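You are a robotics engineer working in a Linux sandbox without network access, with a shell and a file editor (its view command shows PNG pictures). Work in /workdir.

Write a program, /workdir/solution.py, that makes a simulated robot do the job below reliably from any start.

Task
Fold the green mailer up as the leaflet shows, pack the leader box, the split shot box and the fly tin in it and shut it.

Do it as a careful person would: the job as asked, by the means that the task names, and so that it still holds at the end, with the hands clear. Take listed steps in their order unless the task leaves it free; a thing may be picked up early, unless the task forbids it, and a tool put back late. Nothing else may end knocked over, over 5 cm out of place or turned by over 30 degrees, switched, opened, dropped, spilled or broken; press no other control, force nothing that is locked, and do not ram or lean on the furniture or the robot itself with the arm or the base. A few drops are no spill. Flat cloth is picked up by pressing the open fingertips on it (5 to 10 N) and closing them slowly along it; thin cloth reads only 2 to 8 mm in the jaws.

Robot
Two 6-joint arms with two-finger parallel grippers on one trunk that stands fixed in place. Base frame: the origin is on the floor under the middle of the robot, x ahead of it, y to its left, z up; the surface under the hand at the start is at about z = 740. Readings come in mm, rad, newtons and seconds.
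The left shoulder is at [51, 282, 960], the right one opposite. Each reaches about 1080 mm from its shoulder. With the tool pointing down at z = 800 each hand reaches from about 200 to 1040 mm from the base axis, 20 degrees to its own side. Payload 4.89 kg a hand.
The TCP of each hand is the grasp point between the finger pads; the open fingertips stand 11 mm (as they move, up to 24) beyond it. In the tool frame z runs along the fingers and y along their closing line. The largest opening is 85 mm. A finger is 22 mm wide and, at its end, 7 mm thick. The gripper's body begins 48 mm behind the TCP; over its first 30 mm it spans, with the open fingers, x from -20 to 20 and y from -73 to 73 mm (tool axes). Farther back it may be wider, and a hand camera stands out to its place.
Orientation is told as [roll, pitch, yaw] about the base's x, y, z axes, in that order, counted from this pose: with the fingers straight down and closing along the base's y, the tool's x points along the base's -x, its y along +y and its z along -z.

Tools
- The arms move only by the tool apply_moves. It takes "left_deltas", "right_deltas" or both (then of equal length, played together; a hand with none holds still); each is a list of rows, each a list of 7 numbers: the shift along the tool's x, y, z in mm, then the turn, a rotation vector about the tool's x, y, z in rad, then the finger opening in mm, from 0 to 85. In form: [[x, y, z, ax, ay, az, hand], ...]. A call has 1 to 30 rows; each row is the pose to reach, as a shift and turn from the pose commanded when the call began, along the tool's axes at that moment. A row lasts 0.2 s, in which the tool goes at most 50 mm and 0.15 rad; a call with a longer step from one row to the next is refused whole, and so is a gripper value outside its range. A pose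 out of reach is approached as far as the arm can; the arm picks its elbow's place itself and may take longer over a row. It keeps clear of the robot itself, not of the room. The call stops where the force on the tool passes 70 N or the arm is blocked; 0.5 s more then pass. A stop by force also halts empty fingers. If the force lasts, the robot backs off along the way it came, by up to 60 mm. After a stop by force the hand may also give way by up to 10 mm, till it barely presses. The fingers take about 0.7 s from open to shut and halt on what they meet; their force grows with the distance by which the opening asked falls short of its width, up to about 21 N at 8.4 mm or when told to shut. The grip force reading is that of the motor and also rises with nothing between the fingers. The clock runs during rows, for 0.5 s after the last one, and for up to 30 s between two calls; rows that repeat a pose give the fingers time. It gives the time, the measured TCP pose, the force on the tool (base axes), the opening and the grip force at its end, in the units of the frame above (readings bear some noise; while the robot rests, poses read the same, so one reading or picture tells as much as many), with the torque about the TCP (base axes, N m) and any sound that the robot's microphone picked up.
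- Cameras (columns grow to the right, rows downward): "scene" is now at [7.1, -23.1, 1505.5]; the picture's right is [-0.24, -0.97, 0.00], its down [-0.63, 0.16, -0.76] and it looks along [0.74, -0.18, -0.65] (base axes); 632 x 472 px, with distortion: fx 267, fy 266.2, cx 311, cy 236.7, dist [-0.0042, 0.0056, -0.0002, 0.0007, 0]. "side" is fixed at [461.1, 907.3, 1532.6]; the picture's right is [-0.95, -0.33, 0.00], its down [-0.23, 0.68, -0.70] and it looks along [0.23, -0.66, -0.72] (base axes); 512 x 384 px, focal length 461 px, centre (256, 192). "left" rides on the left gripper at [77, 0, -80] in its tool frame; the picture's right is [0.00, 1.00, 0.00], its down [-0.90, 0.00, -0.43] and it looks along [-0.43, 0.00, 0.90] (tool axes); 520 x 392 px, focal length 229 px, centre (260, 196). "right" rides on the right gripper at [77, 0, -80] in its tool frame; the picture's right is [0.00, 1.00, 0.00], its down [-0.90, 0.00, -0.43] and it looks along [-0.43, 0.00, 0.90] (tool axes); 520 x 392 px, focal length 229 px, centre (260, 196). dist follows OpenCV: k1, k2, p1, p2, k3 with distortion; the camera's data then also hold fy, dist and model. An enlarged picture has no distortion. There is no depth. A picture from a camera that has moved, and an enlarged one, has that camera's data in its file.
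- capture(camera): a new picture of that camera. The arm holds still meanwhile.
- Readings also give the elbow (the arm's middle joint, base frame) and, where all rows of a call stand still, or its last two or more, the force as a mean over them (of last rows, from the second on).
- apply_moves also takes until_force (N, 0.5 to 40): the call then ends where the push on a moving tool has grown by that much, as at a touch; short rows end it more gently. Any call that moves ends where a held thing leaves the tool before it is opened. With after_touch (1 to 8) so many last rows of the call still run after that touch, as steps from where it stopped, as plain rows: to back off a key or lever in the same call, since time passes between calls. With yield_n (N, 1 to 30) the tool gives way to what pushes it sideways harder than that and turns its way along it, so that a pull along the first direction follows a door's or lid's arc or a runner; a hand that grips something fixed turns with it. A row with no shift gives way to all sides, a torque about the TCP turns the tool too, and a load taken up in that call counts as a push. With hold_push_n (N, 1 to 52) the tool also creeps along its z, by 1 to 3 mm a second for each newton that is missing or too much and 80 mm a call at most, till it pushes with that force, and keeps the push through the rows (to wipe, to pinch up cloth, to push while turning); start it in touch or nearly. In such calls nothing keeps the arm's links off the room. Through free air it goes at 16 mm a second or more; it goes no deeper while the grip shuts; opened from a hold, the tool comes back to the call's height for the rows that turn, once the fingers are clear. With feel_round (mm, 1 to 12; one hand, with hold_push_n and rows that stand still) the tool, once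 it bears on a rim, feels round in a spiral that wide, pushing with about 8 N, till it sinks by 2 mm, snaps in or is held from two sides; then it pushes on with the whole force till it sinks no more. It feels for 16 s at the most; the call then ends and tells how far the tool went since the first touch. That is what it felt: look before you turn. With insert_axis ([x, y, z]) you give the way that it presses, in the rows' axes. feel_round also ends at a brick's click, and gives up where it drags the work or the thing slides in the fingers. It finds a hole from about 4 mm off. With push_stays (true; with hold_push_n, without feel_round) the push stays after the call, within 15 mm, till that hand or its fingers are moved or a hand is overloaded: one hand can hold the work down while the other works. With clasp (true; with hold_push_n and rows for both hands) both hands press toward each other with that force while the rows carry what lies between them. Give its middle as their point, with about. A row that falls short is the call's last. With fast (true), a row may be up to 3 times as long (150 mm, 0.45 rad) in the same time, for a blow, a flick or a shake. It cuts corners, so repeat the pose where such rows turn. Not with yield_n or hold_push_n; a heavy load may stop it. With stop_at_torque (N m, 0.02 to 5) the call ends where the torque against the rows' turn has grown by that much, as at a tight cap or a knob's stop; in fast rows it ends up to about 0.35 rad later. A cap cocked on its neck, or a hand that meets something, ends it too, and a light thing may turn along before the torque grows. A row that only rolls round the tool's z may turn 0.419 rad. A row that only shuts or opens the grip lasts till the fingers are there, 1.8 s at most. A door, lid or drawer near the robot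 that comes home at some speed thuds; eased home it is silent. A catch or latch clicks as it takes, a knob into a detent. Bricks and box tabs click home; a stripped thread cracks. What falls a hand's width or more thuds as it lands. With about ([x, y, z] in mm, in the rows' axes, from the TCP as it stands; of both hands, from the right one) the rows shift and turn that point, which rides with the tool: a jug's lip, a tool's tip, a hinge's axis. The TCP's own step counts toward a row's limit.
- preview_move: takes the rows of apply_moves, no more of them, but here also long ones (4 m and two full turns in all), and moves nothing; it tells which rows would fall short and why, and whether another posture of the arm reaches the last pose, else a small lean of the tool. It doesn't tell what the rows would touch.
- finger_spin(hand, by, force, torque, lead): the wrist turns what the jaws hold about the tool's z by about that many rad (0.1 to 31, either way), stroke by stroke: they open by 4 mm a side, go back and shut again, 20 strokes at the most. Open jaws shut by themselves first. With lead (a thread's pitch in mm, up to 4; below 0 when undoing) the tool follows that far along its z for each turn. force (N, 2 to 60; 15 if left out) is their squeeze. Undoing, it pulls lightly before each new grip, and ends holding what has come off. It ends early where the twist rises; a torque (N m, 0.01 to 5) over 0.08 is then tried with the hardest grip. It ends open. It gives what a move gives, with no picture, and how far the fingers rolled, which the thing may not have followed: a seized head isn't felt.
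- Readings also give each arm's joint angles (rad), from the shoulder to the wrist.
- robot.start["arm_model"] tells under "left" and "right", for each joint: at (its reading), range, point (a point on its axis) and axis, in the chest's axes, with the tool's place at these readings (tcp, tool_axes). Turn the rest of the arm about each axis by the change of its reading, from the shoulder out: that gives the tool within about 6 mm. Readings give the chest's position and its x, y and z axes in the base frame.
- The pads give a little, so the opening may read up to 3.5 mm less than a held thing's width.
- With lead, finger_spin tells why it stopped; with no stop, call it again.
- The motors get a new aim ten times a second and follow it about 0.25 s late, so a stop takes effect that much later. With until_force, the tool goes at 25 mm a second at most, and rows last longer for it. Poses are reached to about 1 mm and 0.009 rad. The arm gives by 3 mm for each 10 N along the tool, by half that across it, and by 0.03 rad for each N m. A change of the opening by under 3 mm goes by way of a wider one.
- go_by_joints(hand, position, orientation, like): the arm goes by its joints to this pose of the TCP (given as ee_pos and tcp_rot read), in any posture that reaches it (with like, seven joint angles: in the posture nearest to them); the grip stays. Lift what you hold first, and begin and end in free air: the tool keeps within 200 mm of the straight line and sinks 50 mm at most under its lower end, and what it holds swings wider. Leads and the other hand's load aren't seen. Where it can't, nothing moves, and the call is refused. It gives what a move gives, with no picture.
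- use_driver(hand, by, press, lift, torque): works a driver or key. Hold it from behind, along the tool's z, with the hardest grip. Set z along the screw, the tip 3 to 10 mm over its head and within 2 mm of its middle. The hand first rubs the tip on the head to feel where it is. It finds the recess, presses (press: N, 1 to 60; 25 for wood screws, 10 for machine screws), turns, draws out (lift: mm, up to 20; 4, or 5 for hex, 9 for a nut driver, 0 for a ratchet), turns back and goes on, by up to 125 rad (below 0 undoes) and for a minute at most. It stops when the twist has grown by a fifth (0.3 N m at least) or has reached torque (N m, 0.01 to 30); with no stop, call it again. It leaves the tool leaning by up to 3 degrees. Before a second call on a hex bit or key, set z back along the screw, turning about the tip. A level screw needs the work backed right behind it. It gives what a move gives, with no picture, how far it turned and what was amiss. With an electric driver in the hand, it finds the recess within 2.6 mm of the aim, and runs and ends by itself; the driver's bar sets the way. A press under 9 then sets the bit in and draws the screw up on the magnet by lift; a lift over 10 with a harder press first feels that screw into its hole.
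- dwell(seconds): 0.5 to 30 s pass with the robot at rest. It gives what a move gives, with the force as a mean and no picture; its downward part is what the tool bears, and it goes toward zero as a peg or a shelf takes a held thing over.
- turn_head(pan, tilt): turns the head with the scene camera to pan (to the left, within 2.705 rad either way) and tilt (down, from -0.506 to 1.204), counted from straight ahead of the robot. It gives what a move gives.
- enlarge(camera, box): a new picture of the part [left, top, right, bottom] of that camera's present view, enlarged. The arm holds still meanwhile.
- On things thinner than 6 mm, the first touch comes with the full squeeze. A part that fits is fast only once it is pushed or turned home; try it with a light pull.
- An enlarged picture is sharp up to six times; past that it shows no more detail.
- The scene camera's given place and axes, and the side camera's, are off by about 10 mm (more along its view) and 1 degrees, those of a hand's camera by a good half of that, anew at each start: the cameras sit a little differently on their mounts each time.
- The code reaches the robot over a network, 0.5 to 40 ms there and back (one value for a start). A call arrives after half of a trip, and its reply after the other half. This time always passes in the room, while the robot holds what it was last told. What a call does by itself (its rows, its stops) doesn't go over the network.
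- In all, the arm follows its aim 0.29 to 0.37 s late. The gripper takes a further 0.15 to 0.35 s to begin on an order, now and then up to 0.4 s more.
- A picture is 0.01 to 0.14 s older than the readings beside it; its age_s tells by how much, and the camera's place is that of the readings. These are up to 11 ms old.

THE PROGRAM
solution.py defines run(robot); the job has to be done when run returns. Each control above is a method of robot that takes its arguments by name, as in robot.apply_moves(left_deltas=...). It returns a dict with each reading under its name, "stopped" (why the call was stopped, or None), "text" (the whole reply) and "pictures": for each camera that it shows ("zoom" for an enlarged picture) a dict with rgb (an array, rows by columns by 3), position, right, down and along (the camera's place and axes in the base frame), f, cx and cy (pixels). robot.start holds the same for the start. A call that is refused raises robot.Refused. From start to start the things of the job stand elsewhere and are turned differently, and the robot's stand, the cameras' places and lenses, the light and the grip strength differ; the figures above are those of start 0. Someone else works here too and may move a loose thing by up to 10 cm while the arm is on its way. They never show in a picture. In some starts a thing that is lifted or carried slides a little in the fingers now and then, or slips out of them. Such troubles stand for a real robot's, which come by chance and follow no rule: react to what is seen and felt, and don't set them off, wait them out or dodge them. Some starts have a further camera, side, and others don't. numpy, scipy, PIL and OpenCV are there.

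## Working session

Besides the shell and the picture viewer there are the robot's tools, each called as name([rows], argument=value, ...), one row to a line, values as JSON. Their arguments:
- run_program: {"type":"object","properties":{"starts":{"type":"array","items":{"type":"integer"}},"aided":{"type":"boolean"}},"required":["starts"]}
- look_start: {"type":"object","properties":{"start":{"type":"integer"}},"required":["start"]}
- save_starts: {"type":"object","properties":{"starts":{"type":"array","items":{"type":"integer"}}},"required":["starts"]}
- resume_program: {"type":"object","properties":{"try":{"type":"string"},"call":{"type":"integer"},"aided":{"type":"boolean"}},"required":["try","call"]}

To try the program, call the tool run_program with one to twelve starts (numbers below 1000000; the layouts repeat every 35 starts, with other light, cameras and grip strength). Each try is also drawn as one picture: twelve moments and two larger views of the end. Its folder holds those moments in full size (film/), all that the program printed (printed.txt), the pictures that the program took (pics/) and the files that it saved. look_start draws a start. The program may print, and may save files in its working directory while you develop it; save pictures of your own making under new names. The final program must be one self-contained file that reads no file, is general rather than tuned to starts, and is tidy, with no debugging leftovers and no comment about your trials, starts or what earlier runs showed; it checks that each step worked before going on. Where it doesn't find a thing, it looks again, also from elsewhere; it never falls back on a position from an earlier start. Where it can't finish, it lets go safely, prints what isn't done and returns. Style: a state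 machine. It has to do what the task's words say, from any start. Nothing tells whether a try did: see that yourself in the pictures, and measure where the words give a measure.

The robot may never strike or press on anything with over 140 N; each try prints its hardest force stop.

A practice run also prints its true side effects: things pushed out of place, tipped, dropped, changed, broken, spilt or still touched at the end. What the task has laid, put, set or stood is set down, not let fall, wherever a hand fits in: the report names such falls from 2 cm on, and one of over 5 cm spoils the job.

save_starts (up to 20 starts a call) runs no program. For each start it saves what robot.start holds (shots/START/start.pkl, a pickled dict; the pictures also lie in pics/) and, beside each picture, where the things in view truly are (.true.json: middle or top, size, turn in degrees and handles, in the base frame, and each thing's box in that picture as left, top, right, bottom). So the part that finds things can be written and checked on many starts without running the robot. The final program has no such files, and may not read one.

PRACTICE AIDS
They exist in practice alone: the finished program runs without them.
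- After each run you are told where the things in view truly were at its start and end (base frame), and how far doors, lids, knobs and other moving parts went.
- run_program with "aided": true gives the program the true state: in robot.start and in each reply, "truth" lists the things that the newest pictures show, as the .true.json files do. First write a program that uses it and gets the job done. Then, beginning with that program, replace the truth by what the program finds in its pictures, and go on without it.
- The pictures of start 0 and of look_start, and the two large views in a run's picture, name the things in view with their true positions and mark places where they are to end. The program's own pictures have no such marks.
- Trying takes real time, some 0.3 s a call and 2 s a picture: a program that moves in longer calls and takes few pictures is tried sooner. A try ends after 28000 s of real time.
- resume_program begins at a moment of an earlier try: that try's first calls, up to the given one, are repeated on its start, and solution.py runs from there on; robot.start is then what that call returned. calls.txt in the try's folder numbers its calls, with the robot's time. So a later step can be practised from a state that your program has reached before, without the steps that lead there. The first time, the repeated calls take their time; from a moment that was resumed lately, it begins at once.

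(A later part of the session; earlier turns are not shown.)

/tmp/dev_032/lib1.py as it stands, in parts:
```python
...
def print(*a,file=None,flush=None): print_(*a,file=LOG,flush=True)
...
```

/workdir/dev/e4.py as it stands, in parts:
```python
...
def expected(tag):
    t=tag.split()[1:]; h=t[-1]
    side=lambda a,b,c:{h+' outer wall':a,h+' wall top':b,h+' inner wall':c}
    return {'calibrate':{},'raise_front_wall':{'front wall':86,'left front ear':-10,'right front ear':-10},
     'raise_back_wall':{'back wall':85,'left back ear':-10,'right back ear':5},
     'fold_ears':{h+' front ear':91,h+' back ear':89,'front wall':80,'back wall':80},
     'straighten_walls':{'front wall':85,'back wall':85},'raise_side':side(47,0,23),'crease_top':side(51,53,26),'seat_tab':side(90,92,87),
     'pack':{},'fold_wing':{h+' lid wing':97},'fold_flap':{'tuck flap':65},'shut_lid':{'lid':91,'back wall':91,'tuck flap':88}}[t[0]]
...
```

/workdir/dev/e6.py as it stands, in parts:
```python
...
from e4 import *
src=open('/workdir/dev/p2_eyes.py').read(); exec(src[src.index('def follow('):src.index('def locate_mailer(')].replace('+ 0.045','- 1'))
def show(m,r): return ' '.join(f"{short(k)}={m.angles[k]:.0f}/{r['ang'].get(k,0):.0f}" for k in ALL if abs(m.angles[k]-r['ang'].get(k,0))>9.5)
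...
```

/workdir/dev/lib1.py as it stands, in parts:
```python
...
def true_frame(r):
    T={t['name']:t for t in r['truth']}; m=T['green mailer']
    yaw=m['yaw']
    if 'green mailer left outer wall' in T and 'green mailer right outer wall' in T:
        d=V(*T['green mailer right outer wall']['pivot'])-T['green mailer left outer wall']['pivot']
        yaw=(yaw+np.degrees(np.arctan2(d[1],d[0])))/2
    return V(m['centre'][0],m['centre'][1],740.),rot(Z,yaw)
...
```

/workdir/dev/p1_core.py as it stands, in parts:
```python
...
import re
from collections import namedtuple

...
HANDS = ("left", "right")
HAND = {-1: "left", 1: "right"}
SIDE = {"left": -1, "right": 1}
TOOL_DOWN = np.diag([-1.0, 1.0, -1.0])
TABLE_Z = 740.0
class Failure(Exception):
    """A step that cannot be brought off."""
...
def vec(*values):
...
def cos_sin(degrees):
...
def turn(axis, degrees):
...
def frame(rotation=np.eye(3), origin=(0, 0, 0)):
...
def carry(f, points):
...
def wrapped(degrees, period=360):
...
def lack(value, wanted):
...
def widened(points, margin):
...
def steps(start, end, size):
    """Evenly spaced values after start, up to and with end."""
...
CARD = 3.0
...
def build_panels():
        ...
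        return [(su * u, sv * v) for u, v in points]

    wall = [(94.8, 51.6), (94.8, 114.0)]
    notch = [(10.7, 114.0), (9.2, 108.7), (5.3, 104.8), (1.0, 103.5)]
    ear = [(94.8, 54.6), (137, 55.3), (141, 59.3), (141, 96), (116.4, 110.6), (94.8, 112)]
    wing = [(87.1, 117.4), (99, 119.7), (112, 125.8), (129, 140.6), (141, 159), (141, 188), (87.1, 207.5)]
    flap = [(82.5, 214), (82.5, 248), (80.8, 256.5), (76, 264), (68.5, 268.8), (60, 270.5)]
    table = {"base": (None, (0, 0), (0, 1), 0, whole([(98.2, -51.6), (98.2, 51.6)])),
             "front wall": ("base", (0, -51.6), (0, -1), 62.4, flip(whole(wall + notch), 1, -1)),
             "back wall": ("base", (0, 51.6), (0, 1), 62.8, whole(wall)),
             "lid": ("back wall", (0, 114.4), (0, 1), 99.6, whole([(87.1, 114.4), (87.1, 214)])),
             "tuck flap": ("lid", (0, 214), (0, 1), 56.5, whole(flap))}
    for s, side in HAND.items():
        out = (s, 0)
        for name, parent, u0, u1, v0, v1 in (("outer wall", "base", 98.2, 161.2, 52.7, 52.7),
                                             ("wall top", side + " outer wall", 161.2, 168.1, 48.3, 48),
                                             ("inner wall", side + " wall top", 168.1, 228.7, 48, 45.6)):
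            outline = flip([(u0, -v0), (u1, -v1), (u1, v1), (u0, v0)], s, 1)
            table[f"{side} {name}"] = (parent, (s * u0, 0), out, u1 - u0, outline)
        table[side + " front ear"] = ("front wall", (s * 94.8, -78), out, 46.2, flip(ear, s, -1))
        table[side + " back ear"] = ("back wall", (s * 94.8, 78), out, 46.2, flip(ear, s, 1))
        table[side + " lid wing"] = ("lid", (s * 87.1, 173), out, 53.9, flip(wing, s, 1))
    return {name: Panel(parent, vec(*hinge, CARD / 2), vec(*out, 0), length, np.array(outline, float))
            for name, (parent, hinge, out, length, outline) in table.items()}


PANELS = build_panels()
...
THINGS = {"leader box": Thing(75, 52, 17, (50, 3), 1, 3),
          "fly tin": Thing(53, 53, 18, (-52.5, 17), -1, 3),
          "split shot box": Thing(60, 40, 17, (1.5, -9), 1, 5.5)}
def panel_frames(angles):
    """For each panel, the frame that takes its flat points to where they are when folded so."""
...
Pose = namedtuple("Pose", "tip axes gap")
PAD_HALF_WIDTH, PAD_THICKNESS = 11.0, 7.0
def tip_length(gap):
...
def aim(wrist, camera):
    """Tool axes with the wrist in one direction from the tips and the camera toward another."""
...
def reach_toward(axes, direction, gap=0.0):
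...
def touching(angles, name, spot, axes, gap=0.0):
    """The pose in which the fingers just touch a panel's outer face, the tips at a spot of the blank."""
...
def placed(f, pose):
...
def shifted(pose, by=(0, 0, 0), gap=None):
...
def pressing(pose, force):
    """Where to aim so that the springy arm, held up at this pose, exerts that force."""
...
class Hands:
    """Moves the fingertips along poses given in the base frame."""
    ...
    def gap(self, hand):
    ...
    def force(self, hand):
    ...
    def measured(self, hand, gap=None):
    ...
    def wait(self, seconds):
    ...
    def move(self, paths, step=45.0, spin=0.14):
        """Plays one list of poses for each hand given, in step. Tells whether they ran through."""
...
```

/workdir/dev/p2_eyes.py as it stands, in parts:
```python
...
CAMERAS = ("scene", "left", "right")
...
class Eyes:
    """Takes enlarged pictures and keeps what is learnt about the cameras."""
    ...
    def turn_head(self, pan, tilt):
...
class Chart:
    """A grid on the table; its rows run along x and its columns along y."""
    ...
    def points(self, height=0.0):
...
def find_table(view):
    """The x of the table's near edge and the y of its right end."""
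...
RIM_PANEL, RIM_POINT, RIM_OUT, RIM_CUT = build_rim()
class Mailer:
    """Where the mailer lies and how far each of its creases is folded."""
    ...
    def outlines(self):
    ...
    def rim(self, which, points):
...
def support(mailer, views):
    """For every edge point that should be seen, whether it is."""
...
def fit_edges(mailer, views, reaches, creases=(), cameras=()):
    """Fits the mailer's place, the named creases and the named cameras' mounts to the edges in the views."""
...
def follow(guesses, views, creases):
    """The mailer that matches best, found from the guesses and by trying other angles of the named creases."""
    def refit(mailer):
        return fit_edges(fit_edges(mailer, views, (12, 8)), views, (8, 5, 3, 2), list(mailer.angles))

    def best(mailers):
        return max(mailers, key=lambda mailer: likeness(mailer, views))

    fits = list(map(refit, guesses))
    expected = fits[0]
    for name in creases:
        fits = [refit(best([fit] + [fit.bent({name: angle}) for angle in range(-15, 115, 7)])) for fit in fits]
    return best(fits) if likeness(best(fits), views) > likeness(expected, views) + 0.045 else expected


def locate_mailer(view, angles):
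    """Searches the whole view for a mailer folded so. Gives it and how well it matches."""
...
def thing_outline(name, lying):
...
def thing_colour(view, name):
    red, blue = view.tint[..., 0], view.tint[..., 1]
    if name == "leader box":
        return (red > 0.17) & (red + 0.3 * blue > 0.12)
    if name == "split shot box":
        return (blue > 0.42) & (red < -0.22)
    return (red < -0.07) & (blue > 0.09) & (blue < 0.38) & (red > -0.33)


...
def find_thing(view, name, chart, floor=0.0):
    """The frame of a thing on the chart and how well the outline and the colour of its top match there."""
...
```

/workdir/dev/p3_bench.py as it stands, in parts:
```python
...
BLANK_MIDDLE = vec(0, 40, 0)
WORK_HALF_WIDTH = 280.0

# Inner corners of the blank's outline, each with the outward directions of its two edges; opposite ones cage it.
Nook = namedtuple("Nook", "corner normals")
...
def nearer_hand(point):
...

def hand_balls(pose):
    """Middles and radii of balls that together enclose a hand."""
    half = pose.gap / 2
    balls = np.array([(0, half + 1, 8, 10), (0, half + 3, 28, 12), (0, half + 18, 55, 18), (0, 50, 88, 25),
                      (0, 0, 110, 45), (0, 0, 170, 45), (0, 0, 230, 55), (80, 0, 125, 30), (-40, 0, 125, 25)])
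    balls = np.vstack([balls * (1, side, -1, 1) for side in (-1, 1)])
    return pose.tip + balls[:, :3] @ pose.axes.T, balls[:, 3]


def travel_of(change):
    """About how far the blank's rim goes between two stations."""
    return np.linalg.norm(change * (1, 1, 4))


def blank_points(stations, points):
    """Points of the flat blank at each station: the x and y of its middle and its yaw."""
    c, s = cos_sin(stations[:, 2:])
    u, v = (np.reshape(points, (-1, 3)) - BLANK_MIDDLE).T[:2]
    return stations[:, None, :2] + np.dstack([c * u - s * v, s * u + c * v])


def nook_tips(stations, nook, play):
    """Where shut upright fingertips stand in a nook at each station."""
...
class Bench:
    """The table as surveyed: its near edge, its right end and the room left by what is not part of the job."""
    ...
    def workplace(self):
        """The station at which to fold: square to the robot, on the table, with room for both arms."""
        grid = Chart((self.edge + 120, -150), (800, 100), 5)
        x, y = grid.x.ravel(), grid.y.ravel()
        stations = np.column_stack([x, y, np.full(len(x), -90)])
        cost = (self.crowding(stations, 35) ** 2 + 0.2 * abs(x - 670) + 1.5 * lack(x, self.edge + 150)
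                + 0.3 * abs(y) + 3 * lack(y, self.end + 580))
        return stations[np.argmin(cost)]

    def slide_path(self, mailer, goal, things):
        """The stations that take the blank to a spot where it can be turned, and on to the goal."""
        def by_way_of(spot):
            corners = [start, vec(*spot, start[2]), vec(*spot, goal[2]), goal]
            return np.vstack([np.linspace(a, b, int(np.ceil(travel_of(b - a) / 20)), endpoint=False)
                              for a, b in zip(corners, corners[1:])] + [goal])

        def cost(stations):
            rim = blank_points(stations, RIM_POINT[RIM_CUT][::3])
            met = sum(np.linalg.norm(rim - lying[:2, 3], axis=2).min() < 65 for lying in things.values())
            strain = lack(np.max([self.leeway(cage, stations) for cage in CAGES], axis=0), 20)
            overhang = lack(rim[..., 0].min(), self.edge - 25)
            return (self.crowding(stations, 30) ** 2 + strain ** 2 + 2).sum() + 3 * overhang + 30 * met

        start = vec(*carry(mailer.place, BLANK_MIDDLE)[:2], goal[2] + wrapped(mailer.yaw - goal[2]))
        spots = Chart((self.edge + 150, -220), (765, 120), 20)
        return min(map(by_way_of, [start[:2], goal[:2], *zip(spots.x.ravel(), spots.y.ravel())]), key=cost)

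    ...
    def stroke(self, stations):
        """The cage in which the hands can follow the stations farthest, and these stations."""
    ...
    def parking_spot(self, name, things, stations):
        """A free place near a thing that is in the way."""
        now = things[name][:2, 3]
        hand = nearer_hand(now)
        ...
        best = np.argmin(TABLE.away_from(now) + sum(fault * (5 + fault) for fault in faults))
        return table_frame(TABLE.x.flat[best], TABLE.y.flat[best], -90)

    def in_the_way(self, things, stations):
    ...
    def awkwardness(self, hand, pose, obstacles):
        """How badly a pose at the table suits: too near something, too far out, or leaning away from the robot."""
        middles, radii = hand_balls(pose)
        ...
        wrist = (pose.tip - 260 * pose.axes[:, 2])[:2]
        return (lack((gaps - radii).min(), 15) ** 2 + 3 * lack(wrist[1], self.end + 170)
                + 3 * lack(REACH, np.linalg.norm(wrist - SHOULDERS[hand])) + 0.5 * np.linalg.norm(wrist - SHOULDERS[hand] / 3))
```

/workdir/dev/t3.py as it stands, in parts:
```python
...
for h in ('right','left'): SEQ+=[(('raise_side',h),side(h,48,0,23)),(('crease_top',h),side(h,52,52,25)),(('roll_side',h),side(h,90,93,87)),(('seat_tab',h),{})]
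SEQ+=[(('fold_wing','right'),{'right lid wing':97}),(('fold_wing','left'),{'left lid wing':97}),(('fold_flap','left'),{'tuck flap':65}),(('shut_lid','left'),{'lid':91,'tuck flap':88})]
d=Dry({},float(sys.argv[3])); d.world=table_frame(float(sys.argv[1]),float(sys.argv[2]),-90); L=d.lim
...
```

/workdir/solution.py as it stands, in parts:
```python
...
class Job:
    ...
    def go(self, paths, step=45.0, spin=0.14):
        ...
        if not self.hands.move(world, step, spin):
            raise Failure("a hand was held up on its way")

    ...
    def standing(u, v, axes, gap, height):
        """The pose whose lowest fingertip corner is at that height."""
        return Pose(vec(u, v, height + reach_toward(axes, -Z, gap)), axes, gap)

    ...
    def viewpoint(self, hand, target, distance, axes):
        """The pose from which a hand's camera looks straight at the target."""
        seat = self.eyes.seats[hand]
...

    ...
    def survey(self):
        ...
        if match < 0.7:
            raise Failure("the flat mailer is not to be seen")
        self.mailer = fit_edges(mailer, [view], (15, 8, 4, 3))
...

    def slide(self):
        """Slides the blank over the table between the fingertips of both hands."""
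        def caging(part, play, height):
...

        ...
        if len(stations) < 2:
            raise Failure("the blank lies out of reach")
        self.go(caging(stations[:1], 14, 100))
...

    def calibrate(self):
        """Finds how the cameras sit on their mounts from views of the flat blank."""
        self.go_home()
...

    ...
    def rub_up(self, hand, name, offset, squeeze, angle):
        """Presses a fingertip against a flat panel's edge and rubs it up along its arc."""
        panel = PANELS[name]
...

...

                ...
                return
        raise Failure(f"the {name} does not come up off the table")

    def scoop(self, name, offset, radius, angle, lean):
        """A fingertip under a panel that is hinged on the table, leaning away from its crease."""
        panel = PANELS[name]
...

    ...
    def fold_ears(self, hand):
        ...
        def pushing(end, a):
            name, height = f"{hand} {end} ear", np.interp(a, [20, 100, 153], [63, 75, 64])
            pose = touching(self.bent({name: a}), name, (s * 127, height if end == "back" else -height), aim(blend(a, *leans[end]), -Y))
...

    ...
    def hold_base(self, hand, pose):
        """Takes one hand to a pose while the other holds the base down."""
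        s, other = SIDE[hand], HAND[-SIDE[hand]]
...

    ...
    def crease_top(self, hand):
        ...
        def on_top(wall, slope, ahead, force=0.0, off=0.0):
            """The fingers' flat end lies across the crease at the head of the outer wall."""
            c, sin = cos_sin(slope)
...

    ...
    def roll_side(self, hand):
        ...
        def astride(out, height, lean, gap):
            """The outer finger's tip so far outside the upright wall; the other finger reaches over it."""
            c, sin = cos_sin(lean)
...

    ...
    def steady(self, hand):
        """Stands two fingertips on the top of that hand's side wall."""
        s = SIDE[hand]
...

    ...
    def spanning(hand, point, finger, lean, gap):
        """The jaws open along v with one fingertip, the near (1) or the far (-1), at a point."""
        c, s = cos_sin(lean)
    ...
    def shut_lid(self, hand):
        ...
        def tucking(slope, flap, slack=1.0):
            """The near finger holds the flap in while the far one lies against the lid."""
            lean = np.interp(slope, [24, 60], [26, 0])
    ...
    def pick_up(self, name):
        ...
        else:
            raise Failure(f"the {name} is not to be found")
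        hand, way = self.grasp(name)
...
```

```bash
cd /workdir; cp -r dev /tmp/dev_before_sm; python3 - <<'EOF'
s=open('dev/p2_eyes.py').read()
s=s.replace("for angle in range(-15, 115, 7)])) for fit in fits]","for angle in shortfalls])) for fit in fits]")
s=s.replace("    for name in creases:\n        fits =","    for name in creases:\n        shortfalls = steps(guesses[0].angles[name], -15, 7)\n        fits =")
s=s.replace("+ 0.045 else","+ 0.055 else").replace('"""The mailer that matches best, found from the guesses and by trying other angles of the named creases."""','"""The first guess, fitted; or a clearly better match from another guess or with the named creases less folded."""')
open('dev/p2_eyes.py','w').write(s)

s=open('dev/p3_bench.py').read()
s=s.replace('''def hand_balls(pose):''','''def roll_of(pose):
    """How far a hand is turned from having its camera toward the robot."""
    return np.degrees(np.arctan2(-pose.axes[1, 0], -pose.axes[0, 0]))


def hand_balls(pose):''')
s=s.replace("3 * lack(wrist[1], self.end + 170)\n","3 * lack(wrist[1], self.end + 170) + lack(125, abs(roll_of(pose))) ** 2\n")
s=s.replace('''        start = vec(*carry(mailer.place, BLANK_MIDDLE)[:2], goal[2] + wrapped(mailer.yaw - goal[2]))
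''','''        start = station_of(mailer)
''').replace('''def travel_of(change):''','''def station_of(mailer):
    """The x and y of the blank's middle, and its yaw."""
    return vec(*carry(mailer.place, BLANK_MIDDLE)[:2], SQUARE + wrapped(mailer.yaw - SQUARE))


def travel_of(change):''').replace("np.full(len(x), -90)","np.full(len(x), SQUARE)").replace("TABLE.y.flat[best], -90)","TABLE.y.flat[best], SQUARE)").replace("WORK_HALF_WIDTH = 280.0\n","WORK_HALF_WIDTH = 280.0\nSQUARE = -90.0\n").replace('"""Points of the flat blank at each station: the x and y of its middle and its yaw."""','"""Points of the flat blank at each station."""')
open('dev/p3_bench.py','w').write(s)
EOF
cat > dev/p4_job.py <<'EOF'


# ---------------------------------------------------------------- moving and looking about the mailer

def blend(at, stations, values):
    return vec(*(np.interp(at, stations, column) for column in zip(*values)))


def standing(u, v, axes, gap, height):
    """The pose whose lowest fingertip corner is at that height."""
    return Pose(vec(u, v, height + reach_toward(axes, -Z, gap)), axes, gap)


def aside(hand):
    return Pose(vec(SIDE[hand] * 220, -50, 130), aim(Z, -Y), 0)


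def lookout(hand):
    s = SIDE[hand]
    return Pose(vec(s * 180, -70, 240), aim((0.25 * s, -0.1, 1), (s, -0.45, 0)), 85)


def home(hand):
    """A pose in the base frame, clear of the table and out of the head's view."""
    return Pose(vec(480, -SIDE[hand] * 340, 1150), TOOL_DOWN, 85)


class Worker:
    """Keeps track of the mailer and moves the hands along poses given in its frame."""

    def __init__(self, robot):
        self.hands = Hands(robot)
        self.eyes = Eyes(robot, self.hands)
        self.mailer = self.bench = None
        self.folded = {}

    @property
    def place(self):
        return self.mailer.place

    @property
    def angles(self):
        return self.mailer.angles

    def bent(self, changes):
        return {**self.angles, **changes}

    def local(self, pose):
        return placed(np.linalg.inv(self.place), pose)

    def at(self, hand):
        return self.local(self.hands.aimed[hand])

    def really_at(self, hand):
        return self.local(self.hands.measured(hand))

    def felt(self, hand):
        return self.place[:3, :3].T @ self.hands.force(hand)

    def go(self, paths, step=45.0):
        if not self.hands.move({hand: [placed(self.place, pose) for pose in path] for hand, path in paths.items()}, step):
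            raise Failure("a hand was held up on its way")

    def travel(self, targets, height=100.0):
        """Up, across and down to each hand's pose, turning the way that the wrist allows."""
        paths = {}
        for hand, pose in targets.items():
            up, over = (shifted(end, lack(end.tip[2], height) * Z) for end in (self.at(hand), pose))
            paths[hand] = [up, over, pose]
            if abs(roll_of(placed(self.place, up)) - roll_of(placed(self.place, over))) > 160:
                paths[hand].insert(1, Pose((up.tip + over.tip) / 2, self.local(home(hand)).axes, pose.gap))
        self.go(paths)

    def go_home(self):
        self.hands.move({hand: [home(hand)] for hand in HANDS})

    def let_go(self):
        """Eases both hands off whatever they touch and lifts them clear."""
        paths = {}
        for hand in HANDS:
            now = self.hands.measured(hand, min(85, self.hands.gap(hand) + 12))
            back = shifted(now, -now.axes[:, 2] * np.clip(TABLE_Z + 240 - now.tip[2], 0, 75))
            paths[hand] = [now, now, now, back, shifted(back, lack(back.tip[2], TABLE_Z + 240) * Z)]
        self.hands.move(paths, step=15)

    def viewpoint(self, hand, target, distance, axes):
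        """The pose from which a hand's camera looks straight at the target."""
        seat = self.eyes.seats[hand]
        return Pose(target - axes @ (seat[:3, 3] + distance * seat[:3, 2] - tip_length(85) * Z), axes, 85)

    def view(self, camera, margin=30):
        return self.eyes.view(camera, widened(np.vstack(self.mailer.outlines()), margin))

    def overview(self):
        self.go_home()
        return self.eyes.view("scene", Chart((400, -800), (1200, 640), 20).points().reshape(-1, 3))

    def observe(self, expected):
        """Looks with all three cameras where the mailer is now, and whether the creases are folded as expected."""
        guesses = [Mailer(self.mailer.x, self.mailer.y, self.mailer.yaw, {**self.folded, **expected}), self.mailer]
        for _ in range(3):
            self.travel({hand: lookout(hand) for hand in HANDS})
            extent = widened(np.vstack([outline for guess in guesses for outline in guess.outlines()]), 30)
            views = [self.eyes.view(camera, extent) for camera in CAMERAS]
            mailer = follow(guesses, views, expected)
            if support(mailer, views).mean() > 0.62:
                self.mailer = mailer
                return views
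            view = self.overview()
            found, _ = max((locate_mailer(view, guess.angles) for guess in guesses), key=lambda pair: pair[1])
            if found:
                found = fit_edges(found, [view], (15, 8, 4))
                guesses = [found.bent(guess.angles) for guess in guesses]
        raise Failure("the mailer cannot be made out")

    def confirm(self, expected, tolerance, besides=()):
        """Checks that a fold has taken, and notes it together with the creases that it bends by the way."""
        self.folded.update(besides)
        self.observe(expected)
        for name, angle in expected.items():
            if self.angles[name] < angle - tolerance:
                raise Failure(f"the {name} stays at {self.angles[name]:.0f} degrees")
        self.folded.update(expected)


# ---------------------------------------------------------------- folding

def side_angles(hand, outer, top, inner):
    return {hand + " outer wall": outer, hand + " wall top": top, hand + " inner wall": inner}


def beside_edge(name, offset):
    panel = PANELS[name]
    tip = vec(*panel.hinge[:2], 8) + offset + panel.outward * (panel.length + PAD_HALF_WIDTH + 8)
    return Pose(tip, aim(Z, panel.outward), 0)


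def scoop(name, offset, radius, angle, lean):
    """A fingertip under a panel that is hinged on the table, leaning away from its crease."""
    panel = PANELS[name]
    c, s = cos_sin(lean)
    axes = aim(s * panel.outward + c * Z, panel.outward)
    c, s = cos_sin(angle)
    corner = panel.hinge + offset + panel.outward * (radius * c + CARD / 2 * s) + Z * (radius * s - CARD / 2 * c)
    tip = corner + PAD_HALF_WIDTH * axes[:, 0]
    return Pose(vec(*tip[:2], max(tip[2], 1 + reach_toward(axes, -Z))), axes, 0)


def spanning(hand, point, finger, lean, gap):
    """The jaws open along v with one fingertip, the near (1) or the far (-1), at a point."""
    c, s = cos_sin(lean)
    return Pose(point + finger * gap / 2 * vec(0, c, s), aim((0, -s, c), SIDE[hand] * X), gap)


class Folder(Worker):
    """The folds of the leaflet. Card springs back, so each is bent well past its angle and held there."""

    def bear_down(self, hand, force):
        now = self.at(hand)
        self.go({hand: [pressing(standing(*now.tip[:2], now.axes, now.gap, CARD), -force * Z)]}, step=6)

    def let_up(self, hand):
        now = self.at(hand)
        self.go({hand: [standing(*self.really_at(hand).tip[:2], now.axes, now.gap, 12)]}, step=12)

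    def rub_up(self, hand, name, offset, squeeze, angle):
        """Presses a fingertip against a flat panel's edge and rubs it up along its arc."""
        panel = PANELS[name]
        outward, length, axes = panel.outward, panel.length, aim(Z, panel.outward)

        def on_arc(a, radius):
            c, s = cos_sin(a)
            return Pose(hinge + outward * (radius * c + PAD_HALF_WIDTH) + Z * (radius * s - 1.3), axes, 0)

        if self.angles[name] > 20:
            return
        hinge = panel.hinge + offset
        for attempt in range(3):
            bite = 2.5
            self.go({hand: [on_arc(0, length + 8), on_arc(0, length - bite)]}, step=4)
            for _ in range(4):
                missing = squeeze + 2 * attempt - self.felt(hand) @ outward
                if missing < 2:
                    break
                bite += np.clip(missing / 2.2, 1, 5)
                self.go({hand: [on_arc(0, length - bite)] * 2}, step=3)
            error = (self.really_at(hand).tip - hinge) @ outward - PAD_HALF_WIDTH - length
            if abs(error) > 12:
                raise Failure(f"the edge of the {name} is not felt where it was seen")
            hinge, bite = hinge + error * outward, bite + error
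            self.go({hand: [on_arc(a, length - bite) for a in (*steps(0, 9, 1.5), *steps(9, 30, 3.5))]})
            follows = self.felt(hand) @ outward > 2
            self.go({hand: [on_arc(a, length - np.interp(a, [30, 70], [bite, 2])) for a in steps(30, angle, 5)]})
            self.go({hand: [on_arc(angle - 8, length + 12)] + [on_arc(a, length + 16) for a in steps(angle - 8, 20, 20)]})
            if follows:
                return
        raise Failure(f"the {name} does not come up off the table")

    def raise_front_wall(self):
        name, offset = "front wall", -25 * X

        def under(a, radius=52):
            return scoop(name, offset, radius, a, np.interp(a, [10, 40], [20, 35]))

        self.travel({"left": beside_edge(name, offset), "right": standing(-10, 20, aim((0, 0.5, 1), -Y), 70, 12)})
        self.bear_down("right", 38)
        self.rub_up("left", name, offset, 14, 60)
        self.go({"left": [under(5, 80), under(8, 66), under(8, 55)] + [under(a) for a in steps(8, 152, 7)]})
        self.hands.wait(9)
        self.go({"left": [under(a) for a in steps(152, 70, 12)] + [under(60, 90)]})
        self.let_up("right")
        self.confirm({name: 86}, 12, {"left front ear": -10, "right front ear": -10})

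    def raise_back_wall(self):
        """The back wall has no free edge: one of its ears is raised, pinched and used as a handle."""
        name = "right back ear"

        def on_ear(wall, ear, slant, gap, back=0.0):
            c, s = cos_sin(slant)
            grip = Pose(vec(117, 72, CARD / 2) + back * vec(c, s, 0), aim((c, s, 0), -Y), gap)
            return placed(panel_frames({"back wall": wall, name: ear})[name], grip)

        def swung(wall, gap=0, back=0.0):
            ear = np.interp(wall, [first_wall, 90, 135, 150], [first_ear, 5, -10, -22])
            return on_ear(wall, ear, np.interp(wall, [0, 80], [15, 45]), gap, back)

        first_wall, first_ear = self.angles["back wall"], self.angles[name]
        self.travel({"left": aside("left"), "right": shifted(beside_edge(name, 0), 100 * Z)})
        self.travel({"left": standing(0, 12, aim((0, -0.4, 1), -Y), 70, 12)})
        self.bear_down("left", 35)
        if first_wall < 30:
            first_ear = 48
            self.go({"right": [beside_edge(name, 0)]})
            self.rub_up("right", name, 0, 8, 60)
            self.go({"right": [scoop(name, 0, 62, 5, 15), scoop(name, 0, 50, 8, 15)]
                     + [scoop(name, 0, 40, a, np.interp(a, [10, 40], [15, 30])) for a in steps(0, 92, 8)]
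                     + [scoop(name, 0, 45, 50, 30), scoop(name, 0, 70, 45, 30)]})
        self.go({"right": [swung(first_wall, 24, 45)]})
        self.go({"right": [swung(first_wall, 16)]}, step=10)
        self.go({"right": [swung(first_wall)] * 2})
        self.go({"right": [swung(a) for a in steps(first_wall, 85, 5)]})
        self.let_up("left")
        now = self.at("left")
        self.go({"left": [shifted(now, (0, -15, 90)), shifted(now, (-240, -60, 110))]})
        self.go({"right": [swung(a) for a in steps(85, 150, 5)]})
        self.hands.wait(9)
        self.go({"right": [swung(a) for a in steps(150, 86, 8)]})
        self.go({"right": [swung(86, 20)] * 2 + [swung(86, 20, 60)]})
        self.confirm({"back wall": 85}, 12, {"left back ear": -10, name: 5})

    def fold_ears(self, hand):
        s, other = SIDE[hand], HAND[-SIDE[hand]]
        leans = {"back": ([0, 50, 140], [(1.1 * s, 0, 1), (0.9 * s, -0.35, 1), (0.3 * s, -0.4, 1)]),
                 "front": ([0, 90, 140], [(0.3 * s, -0.45, 1), (0.52 * s, -0.1, 1), (0.45 * s, 0.05, 1)])}

        def pushing(end, a):
            name, height = f"{hand} {end} ear", np.interp(a, [20, 100, 153], [63, 75, 64])
            spot = (s * 127, height if end == "back" else -height)
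            pose = touching(self.bent({name: a}), name, spot, aim(blend(a, *leans[end]), -Y))
            return shifted(pose, lack(pose.tip[2], 7 + reach_toward(pose.axes, -Z)) * Z)

        self.travel({hand: shifted(pushing("back", -35), (s * 45, 0, 20)), other: standing(-s * 175, -5, aim((0, -0.1, 1), -Y), 76, 12)})
        self.bear_down(other, 35)
        for end in ("back", "front"):
            if end == "front":
                self.travel({hand: pushing(end, -35)}, height=85)
            self.go({hand: [pushing(end, a) for a in steps(-40, 153, 8)]})
            self.hands.wait(9)
            self.go({hand: [pushing(end, a) for a in steps(153, 65, 12)]})
        self.let_up(other)
        self.confirm({hand + " back ear": 89, hand + " front ear": 91}, 18, {"front wall": 80, "back wall": 80})

    def straighten_walls(self):
        """Folding the ears leans the walls outward, where the ears' corners would be in the way of the side walls."""
        def on_front(a):
            return touching({"front wall": a}, "front wall", (-40, -104), aim((-0.2, -0.6, 1), -Y))

        def on_back(a):
            return touching({"back wall": a}, "left lid wing", (-126, 170), aim((-1.2, 0.1, 1), -Y))

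        self.travel({"left": on_front(60), "right": standing(175, -5, aim((0, -0.1, 1), -Y), 76, 12)})
        self.bear_down("right", 25)
        self.go({"left": [on_front(a) for a in steps(60, 95, 6)]})
        self.hands.wait(3)
        self.go({"left": [on_front(a) for a in steps(95, 70, 4)]})
        self.travel({"left": shifted(on_back(110), -60 * X)}, height=85)
        self.go({"left": [shifted(on_back(62), -60 * X), on_back(62)] + [on_back(a) for a in steps(62, 97, 4)]})
        self.hands.wait(3)
        self.go({"left": [on_back(a) for a in steps(97, 75, 3)] + [shifted(on_back(75), -60 * X), aside("left")]})
        self.let_up("right")
        self.confirm({"front wall": 85, "back wall": 85}, 4)

    def hold_base(self, hand, pose):
        """Takes one hand to a pose while the other holds the base down."""
        s, other = SIDE[hand], HAND[-SIDE[hand]]
        self.travel({hand: pose, other: standing(-s * 35, 2, aim((-0.08 * s, -0.1, 1), (-0.3 * s, -1, 0)), 0, 12)})
        self.bear_down(other, 30)

    def raise_side(self, hand):
        s = SIDE[hand]
        inner, outer, offset = hand + " inner wall", hand + " outer wall", -20 * Y

        def raised(wall, gap=0, back=0.0):
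            grip = Pose(vec(s * (206 + back - min(wall / 12, 4.5)), 0, CARD / 2), aim((s, -0.3, 0), -Y), gap)
            return placed(panel_frames({outer: wall, inner: np.interp(wall, [0, 90], [45, 4])})[inner], grip)

        self.hold_base(hand, beside_edge(inner, offset))
        self.rub_up(hand, inner, offset, 9, 70)
        mouth = shifted(raised(0, 30), (s * 7, 0, -8))
        self.go({hand: [shifted(self.at(hand), lack(self.at(hand).tip[2], 50) * Z), shifted(mouth, (s * 45, 0, 28))]})
        self.go({hand: [mouth]}, step=12)
        self.go({hand: [raised(0, gap) for gap in (20, 8, 0, 0)]})
        self.go({hand: [raised(a) for a in steps(0, 91, 6)]})
        self.hands.wait(2)
        self.go({hand: [raised(a) for a in steps(91, 48, 10)]})
        self.go({hand: [raised(48, 30)] * 2 + [raised(48, 30, 45)]})
        self.let_up(HAND[-s])
        self.confirm({outer: 47, inner: 23}, 15)

    def crease_top(self, hand):
        s, outer, top = SIDE[hand], hand + " outer wall", hand + " wall top"

        def on_top(wall, slope, ahead, force=0.0, off=0.0):
            """The fingers' flat end lies across the crease at the head of the outer wall."""
            c, sin = cos_sin(slope)
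            normal, across = vec(s * c, 0, sin), vec(-s * sin, 0, c)
            axes = aim(normal - 0.15 * Y, -across)
            crease = carry(panel_frames({outer: wall})[outer], PANELS[top].hinge - 10 * Y)
            tip = crease + (CARD / 2 + off + reach_toward(axes, -normal)) * normal + ahead * across
            return pressing(Pose(tip, axes, 0), -force * normal)

        self.hold_base(hand, on_top(35, 48, -8, off=75))
        self.go({hand: [on_top(35, 48, -8, off=15)] + [on_top(a, 48, -8) for a in steps(35, 85, 8)] + [on_top(88, 40, 3)]})
        self.go({hand: [on_top(90, 35, 3, 8)] + [on_top(90, a, 3, 17) for a in steps(30, 98, 4)]})
        self.hands.wait(8)
        self.go({hand: [on_top(90, 95, 3, off=5), on_top(90, 80, 0, off=70)]}, step=10)
        self.go({hand: [aside(hand)]})
        self.let_up(HAND[-s])
        self.confirm({top: 53}, 18, {outer: 51, hand + " inner wall": 26})

    def lock_side(self, hand):
        """Rolls the inner wall over the ears between the jaws, then presses its tab home."""
        s, clicks = SIDE[hand], self.hands.clicks
        face = PANELS["right outer wall"].hinge[0] + CARD / 2

        def astride(out, height, lean, gap):
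            """The outer finger's tip so far outside the upright wall; the other finger reaches over it."""
            c, sin = cos_sin(lean)
            return Pose(vec(s * (face + out - gap / 2 * c), 0, height + gap / 2 * sin), aim((s * sin, -0.5, c), -Y), gap)

        def centred(height, gap):
            return shifted(astride(0, height, 0, 10), gap=gap)

        self.hold_base(hand, astride(75, 130, 10, 60))
        self.go({hand: [astride(75, 45, 35, 60)]})
        self.go({hand: [astride(0, 48, 35, 60)] + [astride(0, 48, lean, 40 + lean * 4 / 7) for lean in steps(35, 0, 5)]}, step=10)
        for _ in range(3):
            self.go({hand: [astride(0, 18, 0, 36)]}, step=5)
            self.hands.wait(4)
            # Rising while the jaws close lifts the tab over the base, on which it would jam.
            self.go({hand: [astride(0, np.interp(gap, [8, 24], [29, 18]), 0, gap) for gap in steps(36, 8, 3.5)]})
            self.go({hand: [centred(29, 0)] * 2})
            if self.hands.gap(hand) < 12:
                break
        self.go({hand: [centred(height, 0) for height in (26, 23, 20, 20)]})
        self.hands.wait(2)
        self.go({hand: [centred(height, 24) for height in (20, 20, 20, 85)]})
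        top = Pose(vec(s * 96, -8, 65.5), aim((0, -0.1, 1), s * X), 0)
        self.go({hand: [shifted(top, 20 * Z)] * 2})
        self.go({hand: [pressing(top, -22 * Z)]}, step=4)
        self.hands.wait(1)
        seated = self.hands.clicks > clicks or self.really_at(hand).tip[2] < top.tip[2] + 0.6
        self.go({hand: [shifted(top, 20 * Z)]}, step=10)
        self.go({hand: [aside(hand)]})
        self.let_up(HAND[-s])
        self.confirm(side_angles(hand, 90, 92, 87), 15)
        if not seated:
            raise Failure("the tab has not clicked into its slot")

    def steady(self, hand):
        """Stands two fingertips on the top of that hand's side wall."""
        s = SIDE[hand]
        axes = aim((0.36 * s, 0, 1), s * X)
        pose = Pose(vec(s * 98.2, -17, 66) + 5 * axes[:, 0], axes, 50)
        self.travel({hand: shifted(pose, 10 * Z)})
        self.go({hand: [pressing(pose, -30 * Z)]}, step=5)

    def unsteady(self, hand):
        self.go({hand: [shifted(self.really_at(hand), 12 * Z, self.at(hand).gap)]}, step=8)
        self.go({hand: [shifted(self.at(hand), (SIDE[hand] * 40, -20, 30))]})

    def fold_wing(self, hand):
        s, name = SIDE[hand], hand + " lid wing"

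        def pushing(a):
            wrist = blend(a, [0, 70, 150], [(1.2 * s, 0.1, 1), (s, -0.5, 1), (0.4 * s, -1.1, 1)])
            lid = np.interp(a, [0, 30, 150], [0, 4, -4])
            return touching(self.bent({name: a, "lid": lid}), name, (s * 128, 172), aim(wrist, -Y))

        self.steady(HAND[-s])
        self.go({hand: [shifted(pushing(-35), (s * 70, -60, 0)), shifted(pushing(-35), s * 60 * X), pushing(-35)]})
        self.go({hand: [pushing(a) for a in steps(-35, 160, 8)]})
        self.hands.wait(9)
        self.go({hand: [pushing(a) for a in steps(160, 65, 12)] + [aside(hand)]})
        self.unsteady(HAND[-s])
        self.confirm({name: 97}, 11)

    def on_lid(self, name, spot, lid, flap):
        return carry(panel_frames(self.bent({"lid": lid, "tuck flap": flap}))[name], (*spot, 0))

    def fold_flap(self, hand):
        s, name = SIDE[hand], "tuck flap"
        sag, first = 90 - self.angles["back wall"], self.angles[name]

        def pinching(flap, gap, back=0.0):
            grip = Pose(vec(s * 10, 250 + back, CARD / 2), aim(Y, s * X), gap)
            return placed(panel_frames(self.bent({"lid": -flap / 16, name: flap}))[name], grip)

        def pushing(flap, lean, gap):
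            return spanning(hand, self.on_lid(name, (s * 10, 250), -5, flap), -1, lean, gap)

        self.steady(HAND[-s])
        self.travel({hand: pinching(first, 50, 40)}, height=245)
        self.go({hand: [pinching(first, 50)]}, step=12)
        self.go({hand: [pinching(first, gap) for gap in (30, 15, 0, 0, 0)]})
        self.go({hand: [pinching(a, 0) for a in steps(first, 80, 5)]})
        self.hands.wait(4)
        self.go({hand: [pushing(80, 75 - sag, gap) for gap in steps(3, 50, 6)]})
        self.go({hand: [pushing(80, lean, 50) for lean in steps(75 - sag, 30, 6)] + [pushing(a, 30, 50) for a in steps(80, 120, 6)]})
        self.hands.wait(6)
        self.go({hand: [pushing(a, 30, 50) for a in steps(120, 45, 10)] + [shifted(pushing(45, 30, 50), 40 * Z)]})
        self.go({hand: [lookout(hand)]})
        self.unsteady(HAND[-s])
        self.confirm({name: 65}, 17)

    def shut_lid(self, hand):
        s = SIDE[hand]
        first = 180 - self.angles["back wall"] - self.angles["lid"]

        def spot(name, v, slope, flap):
            wall = np.interp(slope, [50, first], [90, self.angles["back wall"]])
            return carry(panel_frames({"back wall": wall, "lid": 180 - wall - slope, "tuck flap": flap})[name], (s * 10, v, 0))

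        def tucking(slope, flap, slack=1.0):
            """The near finger holds the flap in while the far one lies against the lid."""
            lean = np.interp(slope, [24, 60], [26, 0])
            near, far = spot("tuck flap", 245, slope, flap), spot("lid", 200, slope, flap)
            c, sin = cos_sin(slope)
            return spanning(hand, near, 1, lean, (far - near) @ (0, sin, c) / cos_sin(slope + lean)[1] + slack)

        def closing(slope, lean=4, gap=66):
            return spanning(hand, spot("lid", np.interp(lean, [4, 24], [176, 168]), slope, 0), -1, lean, gap)

        self.steady(HAND[-s])
        self.travel({hand: shifted(tucking(first, 45, 25), 25 * Z)}, height=235)
        self.go({hand: [tucking(first, a, 25) for a in steps(39, 116, 6)]})
        self.go({hand: [tucking(first, 116, slack) for slack in steps(25, 1, 6)] + [tucking(a, 116) for a in steps(first, 16, 3)]})
        self.go({hand: [closing(16, lean, gap) for lean, gap in ((21, 46), (15, 46), (9, 53), (4, 66))]})
        self.go({hand: [closing(a) for a in steps(16, 0, 3)] + [pressing(closing(0), -12 * Z)]}, step=4)
        self.hands.wait(12)
        self.go({hand: [shifted(closing(0), 30 * Z)]}, step=8)
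        self.travel({hand: lookout(hand)}, height=230)
        self.unsteady(HAND[-s])
        self.hands.wait(5)
        self.confirm({"lid": 91, "tuck flap": 88}, 6, {"back wall": 91})

    def reopen_lid(self, hand):
        """Pushes a lid whose flap has missed the front wall back upright, by the flap's edge."""
        s, name = SIDE[hand], "tuck flap"

        def pushing(lid):
            edge = self.on_lid(name, (s * 10, 270.5), lid, self.angles[name])
            return spanning(hand, edge - (0, 9, 18), 1, 0, 0)

        if 20 < self.angles["lid"] < 75:
            self.steady(HAND[-s])
            self.travel({hand: shifted(pushing(self.angles["lid"]), -25 * Y)}, height=235)
            self.go({hand: [pushing(a) for a in steps(self.angles["lid"], -30, 4)]}, step=12)
            self.hands.wait(9)
            self.go({hand: [pushing(a) for a in steps(-30, 35, 8)] + [lookout(hand)]})
            self.unsteady(HAND[-s])
        self.confirm({"lid": 10}, 40, {"back wall": 85})


# ---------------------------------------------------------------- making room and packing

def grip(name, slack):
    """The pose for holding a thing that stands on the table, in its frame."""
    return shifted(standing(0, -4, aim((0, -0.29, 1), -Y), 0, THINGS[name].grip), gap=THINGS[name].width + slack)


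class Packer(Folder):
    """The whole job: besides folding, it sets up the workplace and handles the loose things."""

    def __init__(self, robot):
        super().__init__(robot)
        self.goal = self.route = None
        self.things = {}

    def find_things(self, view, names):
        edge, end = find_table(view) if self.bench is None else (self.bench.edge, self.bench.end)
        for name in names:
            lying, match = find_thing(view, name, Chart((edge, end), (1060, 620), 2.0))
            if match > 0.82:
                self.things[name] = lying

    def survey(self):
        """Finds the blank, the things and the free room, and names the state that has to come next."""
        for pan in (0, 0.25, -0.25):
            self.eyes.turn_head(pan, 0.85)
            view = self.overview()
            mailer, match = locate_mailer(view, {})
            if match > 0.65:
                break
        else:
            raise Failure("the flat mailer is not to be seen")
        self.mailer = fit_edges(mailer, [view], (15, 8, 4, 3))
        if self.goal is None:
            hand = nearer_hand(self.place[:2, 3])
            self.hands.move({hand: [self.viewpoint(hand, carry(self.place, BLANK_MIDDLE), 400, TOOL_DOWN)]})
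            self.mailer = fit_edges(self.mailer, [view, self.view(hand, 60)], (30, 20, 12, 8, 5, 3, 3), cameras=("scene", hand))
        self.find_things(view, THINGS)
        self.bench = Bench(view, self.mailer, self.things)
        self.eyes.bare_table = self.bench.bare
        if self.goal is None:
            self.goal = self.bench.workplace()
        self.route = self.bench.slide_path(self.mailer, self.goal, self.things)
        if self.bench.in_the_way(self.things, self.route):
            return "move a thing out of the way"
        return "slide the blank into place" if travel_of(self.route[0] - self.goal) > 20 else "calibrate the cameras"

    def slide(self):
        """Slides the blank over the table between the fingertips of both hands."""
        def caging(part, play, height):
            return {hand: [self.local(Pose(vec(*tip, TABLE_Z + height), TOOL_DOWN, 0)) for tip in nook_tips(part, nook, play)]
                    for hand, nook in zip(HANDS, cage)}

        cage, stations = self.bench.stroke(self.route)
        if len(stations) < 2:
            raise Failure("the blank lies out of reach")
        self.go(caging(stations[:1], 14, 100))
        self.go(caging(stations[:1], 14, 12))
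        self.go(caging(stations[:1], 14, -2), step=6)
        self.go(caging(stations, 1.5, -2), step=7)
        self.go(caging(stations[-1:], 8, 4), step=6)
        self.go(caging(stations[-1:], 8, 100))

    def calibrate(self):
        """Finds how the cameras sit on their mounts from views of the flat blank."""
        self.go_home()
        views = [self.view("scene")]
        for hand, s in SIDE.items():
            for axes in (aim(Z, (s, 0.1, 0)), lookout(hand).axes, aim((0, -0.3, 1), -Y), aim((0.2 * s, 0, 1), (-s, -0.1, 0))):
                self.go({hand: [self.viewpoint(hand, BLANK_MIDDLE, 330, axes)] * 3})
                views.append(self.view(hand))
            self.go_home()
        self.mailer = fit_edges(self.mailer, views, (20, 12, 8, 5, 3, 3, 2), cameras=CAMERAS)
        if support(self.mailer, views).mean() < 0.6:
            raise Failure("the views of the blank do not agree")

    def locate(self, name):
        """Looks for a thing on the table with the head, and failing that with the hands."""
        self.things.pop(name, None)
        self.find_things(self.overview(), [name])
        for x, y in ((600, -350), (600, 350), (820, -250), (820, 250), (550, 0)):
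            if name not in self.things:
                hand = nearer_hand((x, y))
                self.hands.move({hand: [self.viewpoint(hand, vec(x, y, TABLE_Z), 460, TOOL_DOWN)]})
                self.find_things(self.eyes.view(hand, widened((x, y, TABLE_Z), 250)), [name])
                self.go_home()
        if name not in self.things:
            raise Failure(f"the {name} is not to be found")

    def grasp(self, hand, name):
        """The frame of a thing, with its y away from the hand's camera, that suits best for taking it off the table."""
        thing = THINGS[name]
        obstacles = np.vstack([self.mailer.rim(slice(None), RIM_POINT)]
                              + [thing_outline(*other) for other in self.things.items() if other[0] != name])
        ways = [self.things[name] @ frame(turn(Z, a)) for a in range(90, 450, 180 if thing.length > thing.width else 10)]
        return min(ways, key=lambda way: self.bench.awkwardness(hand, placed(way, grip(name, 26)), obstacles))

    def look_closely(self, hand, name, margin):
        """Finds a thing anew with a hand's camera. Tells how far it is from where it was thought to be."""
        middle = self.things[name][:3, 3]
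        view = self.eyes.view(hand, widened(middle + 9 * Z, margin))
        lying, match = find_thing(view, name, Chart(middle[:2] - margin, middle[:2] + margin, 1.0))
        if match < 0.75:
            return np.inf
        self.things[name] = lying
        return np.linalg.norm(lying[:3, 3] - middle)

    def reach_for(self, name):
        """Brings a hand down over a thing, looking on the way whether it is still there."""
        def hovering(height):
            return {hand: shifted(self.local(placed(self.grasp(hand, name), grip(name, 26))), height * Z)}

        for _ in range(5):
            if name not in self.things:
                self.locate(name)
            hand = nearer_hand(self.things[name][:2, 3])
            self.travel(hovering(95))
            shift = self.look_closely(hand, name, 160)
            if shift < 25:
                self.travel(hovering(30), height=0)
                if self.look_closely(hand, name, 70) < 10:
                    return hand
            elif np.isinf(shift):
                del self.things[name]
        raise Failure(f"the {name} is not where it was seen")

    def pick_up(self, name):
        hand = self.reach_for(name)
        way = self.grasp(hand, name)
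        grips = [self.local(placed(way, grip(name, slack))) for slack in (26, 10, 0, -12, -12)]
        self.travel({hand: shifted(grips[0], 30 * Z)}, height=0)
        self.go({hand: grips}, step=10)
        self.go({hand: [shifted(grips[-1], 23 * Z)]}, step=10)
        self.check_hold(hand, name)
        return hand

    def check_hold(self, hand, name):
        if abs(self.hands.gap(hand) + 1 - THINGS[name].width) > 5:
            raise Failure(f"the {name} is not in the fingers")

    def park(self):
        name = self.bench.in_the_way(self.things, self.route)[0]
        spot = self.bench.parking_spot(name, self.things, self.route)
        hand = self.pick_up(name)
        laid = self.local(placed(spot, grip(name, -12)))
        self.go({hand: [shifted(laid, 23 * Z)]}, step=25)
        self.check_hold(hand, name)
        self.go({hand: [laid] + [shifted(laid, gap=laid.gap + 30)] * 3}, step=10)
        self.go({hand: [shifted(self.at(hand), 100 * Z)]})
        self.things[name] = spot @ frame(turn(Z, 90))

    def find_inside(self, name):
        """The frame, in the mailer's, of a thing that is seen in it."""
        views = self.observe({})
        chart = Chart(self.place[:2, 3] - 115, self.place[:2, 3] + 115, 1.0)
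        lying, match = max((find_thing(view, name, chart, CARD) for view in views), key=lambda pair: pair[1])
        if match > 0.9:
            lying = np.linalg.inv(self.place) @ lying
            if (abs(lying[:2, 3]) < (90, 50)).all():
                return lying
        return None

    def pack(self, name):
        """Lays a thing in its berth, tilted so that the hand keeps clear of the side wall."""
        thing = THINGS[name]
        edge = vec(-thing.high_side * thing.width / 2, 0, 0)
        tilt = turn(Y, -17 * thing.high_side)
        laid = placed(frame(tilt, vec(*thing.berth, CARD + 0.5) + edge - tilt @ edge), grip(name, -12))
        back = -laid.axes[:, 2] * (1, 0.3, 1)
        hand = self.pick_up(name)
        self.travel({hand: Pose(vec(SIDE[hand] * 250, -40, 100), laid.axes, laid.gap)}, height=25)
        self.check_hold(hand, name)
        self.travel({hand: shifted(laid, 20 * Z + 70 * back)})
        self.check_hold(hand, name)
        self.go({hand: [shifted(laid, 20 * Z), laid]}, step=10)
        self.go({hand: [shifted(laid, gap=thing.width + 6)] * 3})
        self.go({hand: [shifted(laid, by, thing.width + 6) for by in (10 * Z, 10 * Z + 85 * back)]}, step=12)
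        if self.find_inside(name) is None:
            raise Failure(f"the {name} is not seen in the mailer")
        del self.things[name]

    def recover(self):
        """Clears the hands after a failure and looks at what has become of the mailer."""
        self.let_go()
        if self.folded:
            self.observe({})


# ---------------------------------------------------------------- the state machine

State = namedtuple("State", "action argument then otherwise", defaults=(None, None, None))
SURVEY = "survey the table"

# Unless a state or its action names another, the one below follows it, and after a failure it is tried again.
STATES = {
    SURVEY: State(Packer.survey),
    "move a thing out of the way": State(Packer.park, then=SURVEY, otherwise=SURVEY),
    "slide the blank into place": State(Packer.slide, then=SURVEY, otherwise=SURVEY),
    "calibrate the cameras": State(Packer.calibrate, otherwise=SURVEY),
    "raise the front wall": State(Packer.raise_front_wall),
    "raise the back wall": State(Packer.raise_back_wall),
    "fold the right ears in": State(Packer.fold_ears, "right"),
    "fold the left ears in": State(Packer.fold_ears, "left"),
    "straighten the walls": State(Packer.straighten_walls),
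    "raise the right side": State(Packer.raise_side, "right"),
    "crease the top of the right side": State(Packer.crease_top, "right"),
    "lock the right side": State(Packer.lock_side, "right"),
    "raise the left side": State(Packer.raise_side, "left"),
    "crease the top of the left side": State(Packer.crease_top, "left"),
    "lock the left side": State(Packer.lock_side, "left"),
    "pack the leader box": State(Packer.pack, "leader box"),
    "pack the fly tin": State(Packer.pack, "fly tin"),
    "pack the split shot box": State(Packer.pack, "split shot box"),
    "fold the right lid wing": State(Packer.fold_wing, "right"),
    "fold the left lid wing": State(Packer.fold_wing, "left"),
    "fold the tuck flap": State(Packer.fold_flap, "left", then="shut the lid"),
    "stand the lid up": State(Packer.reopen_lid, "left"),
    "shut the lid": State(Packer.shut_lid, "left", otherwise="stand the lid up"),
    "take the hands away": State(Packer.go_home),
}
MOST_FAILURES, MOST_VISITS = 4, 16


def run(robot):
    job, names = Packer(robot), list(STATES)
    visits, failures = Counter(), Counter()
    name, failed = SURVEY, False
    while name:
        state = STATES[name]
        visits[name] += 1
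        if failures[name] >= MOST_FAILURES or visits[name] > MOST_VISITS:
            job.let_go()
            job.go_home()
            print("Not done:", ", ".join(names[names.index(name):-1]))
            return
        try:
            if failed:
                job.recover()
            chosen = state.action(job, state.argument) if state.argument else state.action(job)
            name, failed = chosen or state.then or dict(zip(names, names[1:])).get(name), False
        except (Failure, robot.Refused) as trouble:
            print(f"Could not {name}: {trouble}.")
            failures[name] += 1
            name, failed = state.otherwise or name, True
    print("The mailer is folded, packed and shut.")
EOF
sed -i 's/from collections import namedtuple/from collections import Counter, namedtuple/' dev/p1_core.py
```

```text
(no output)
```

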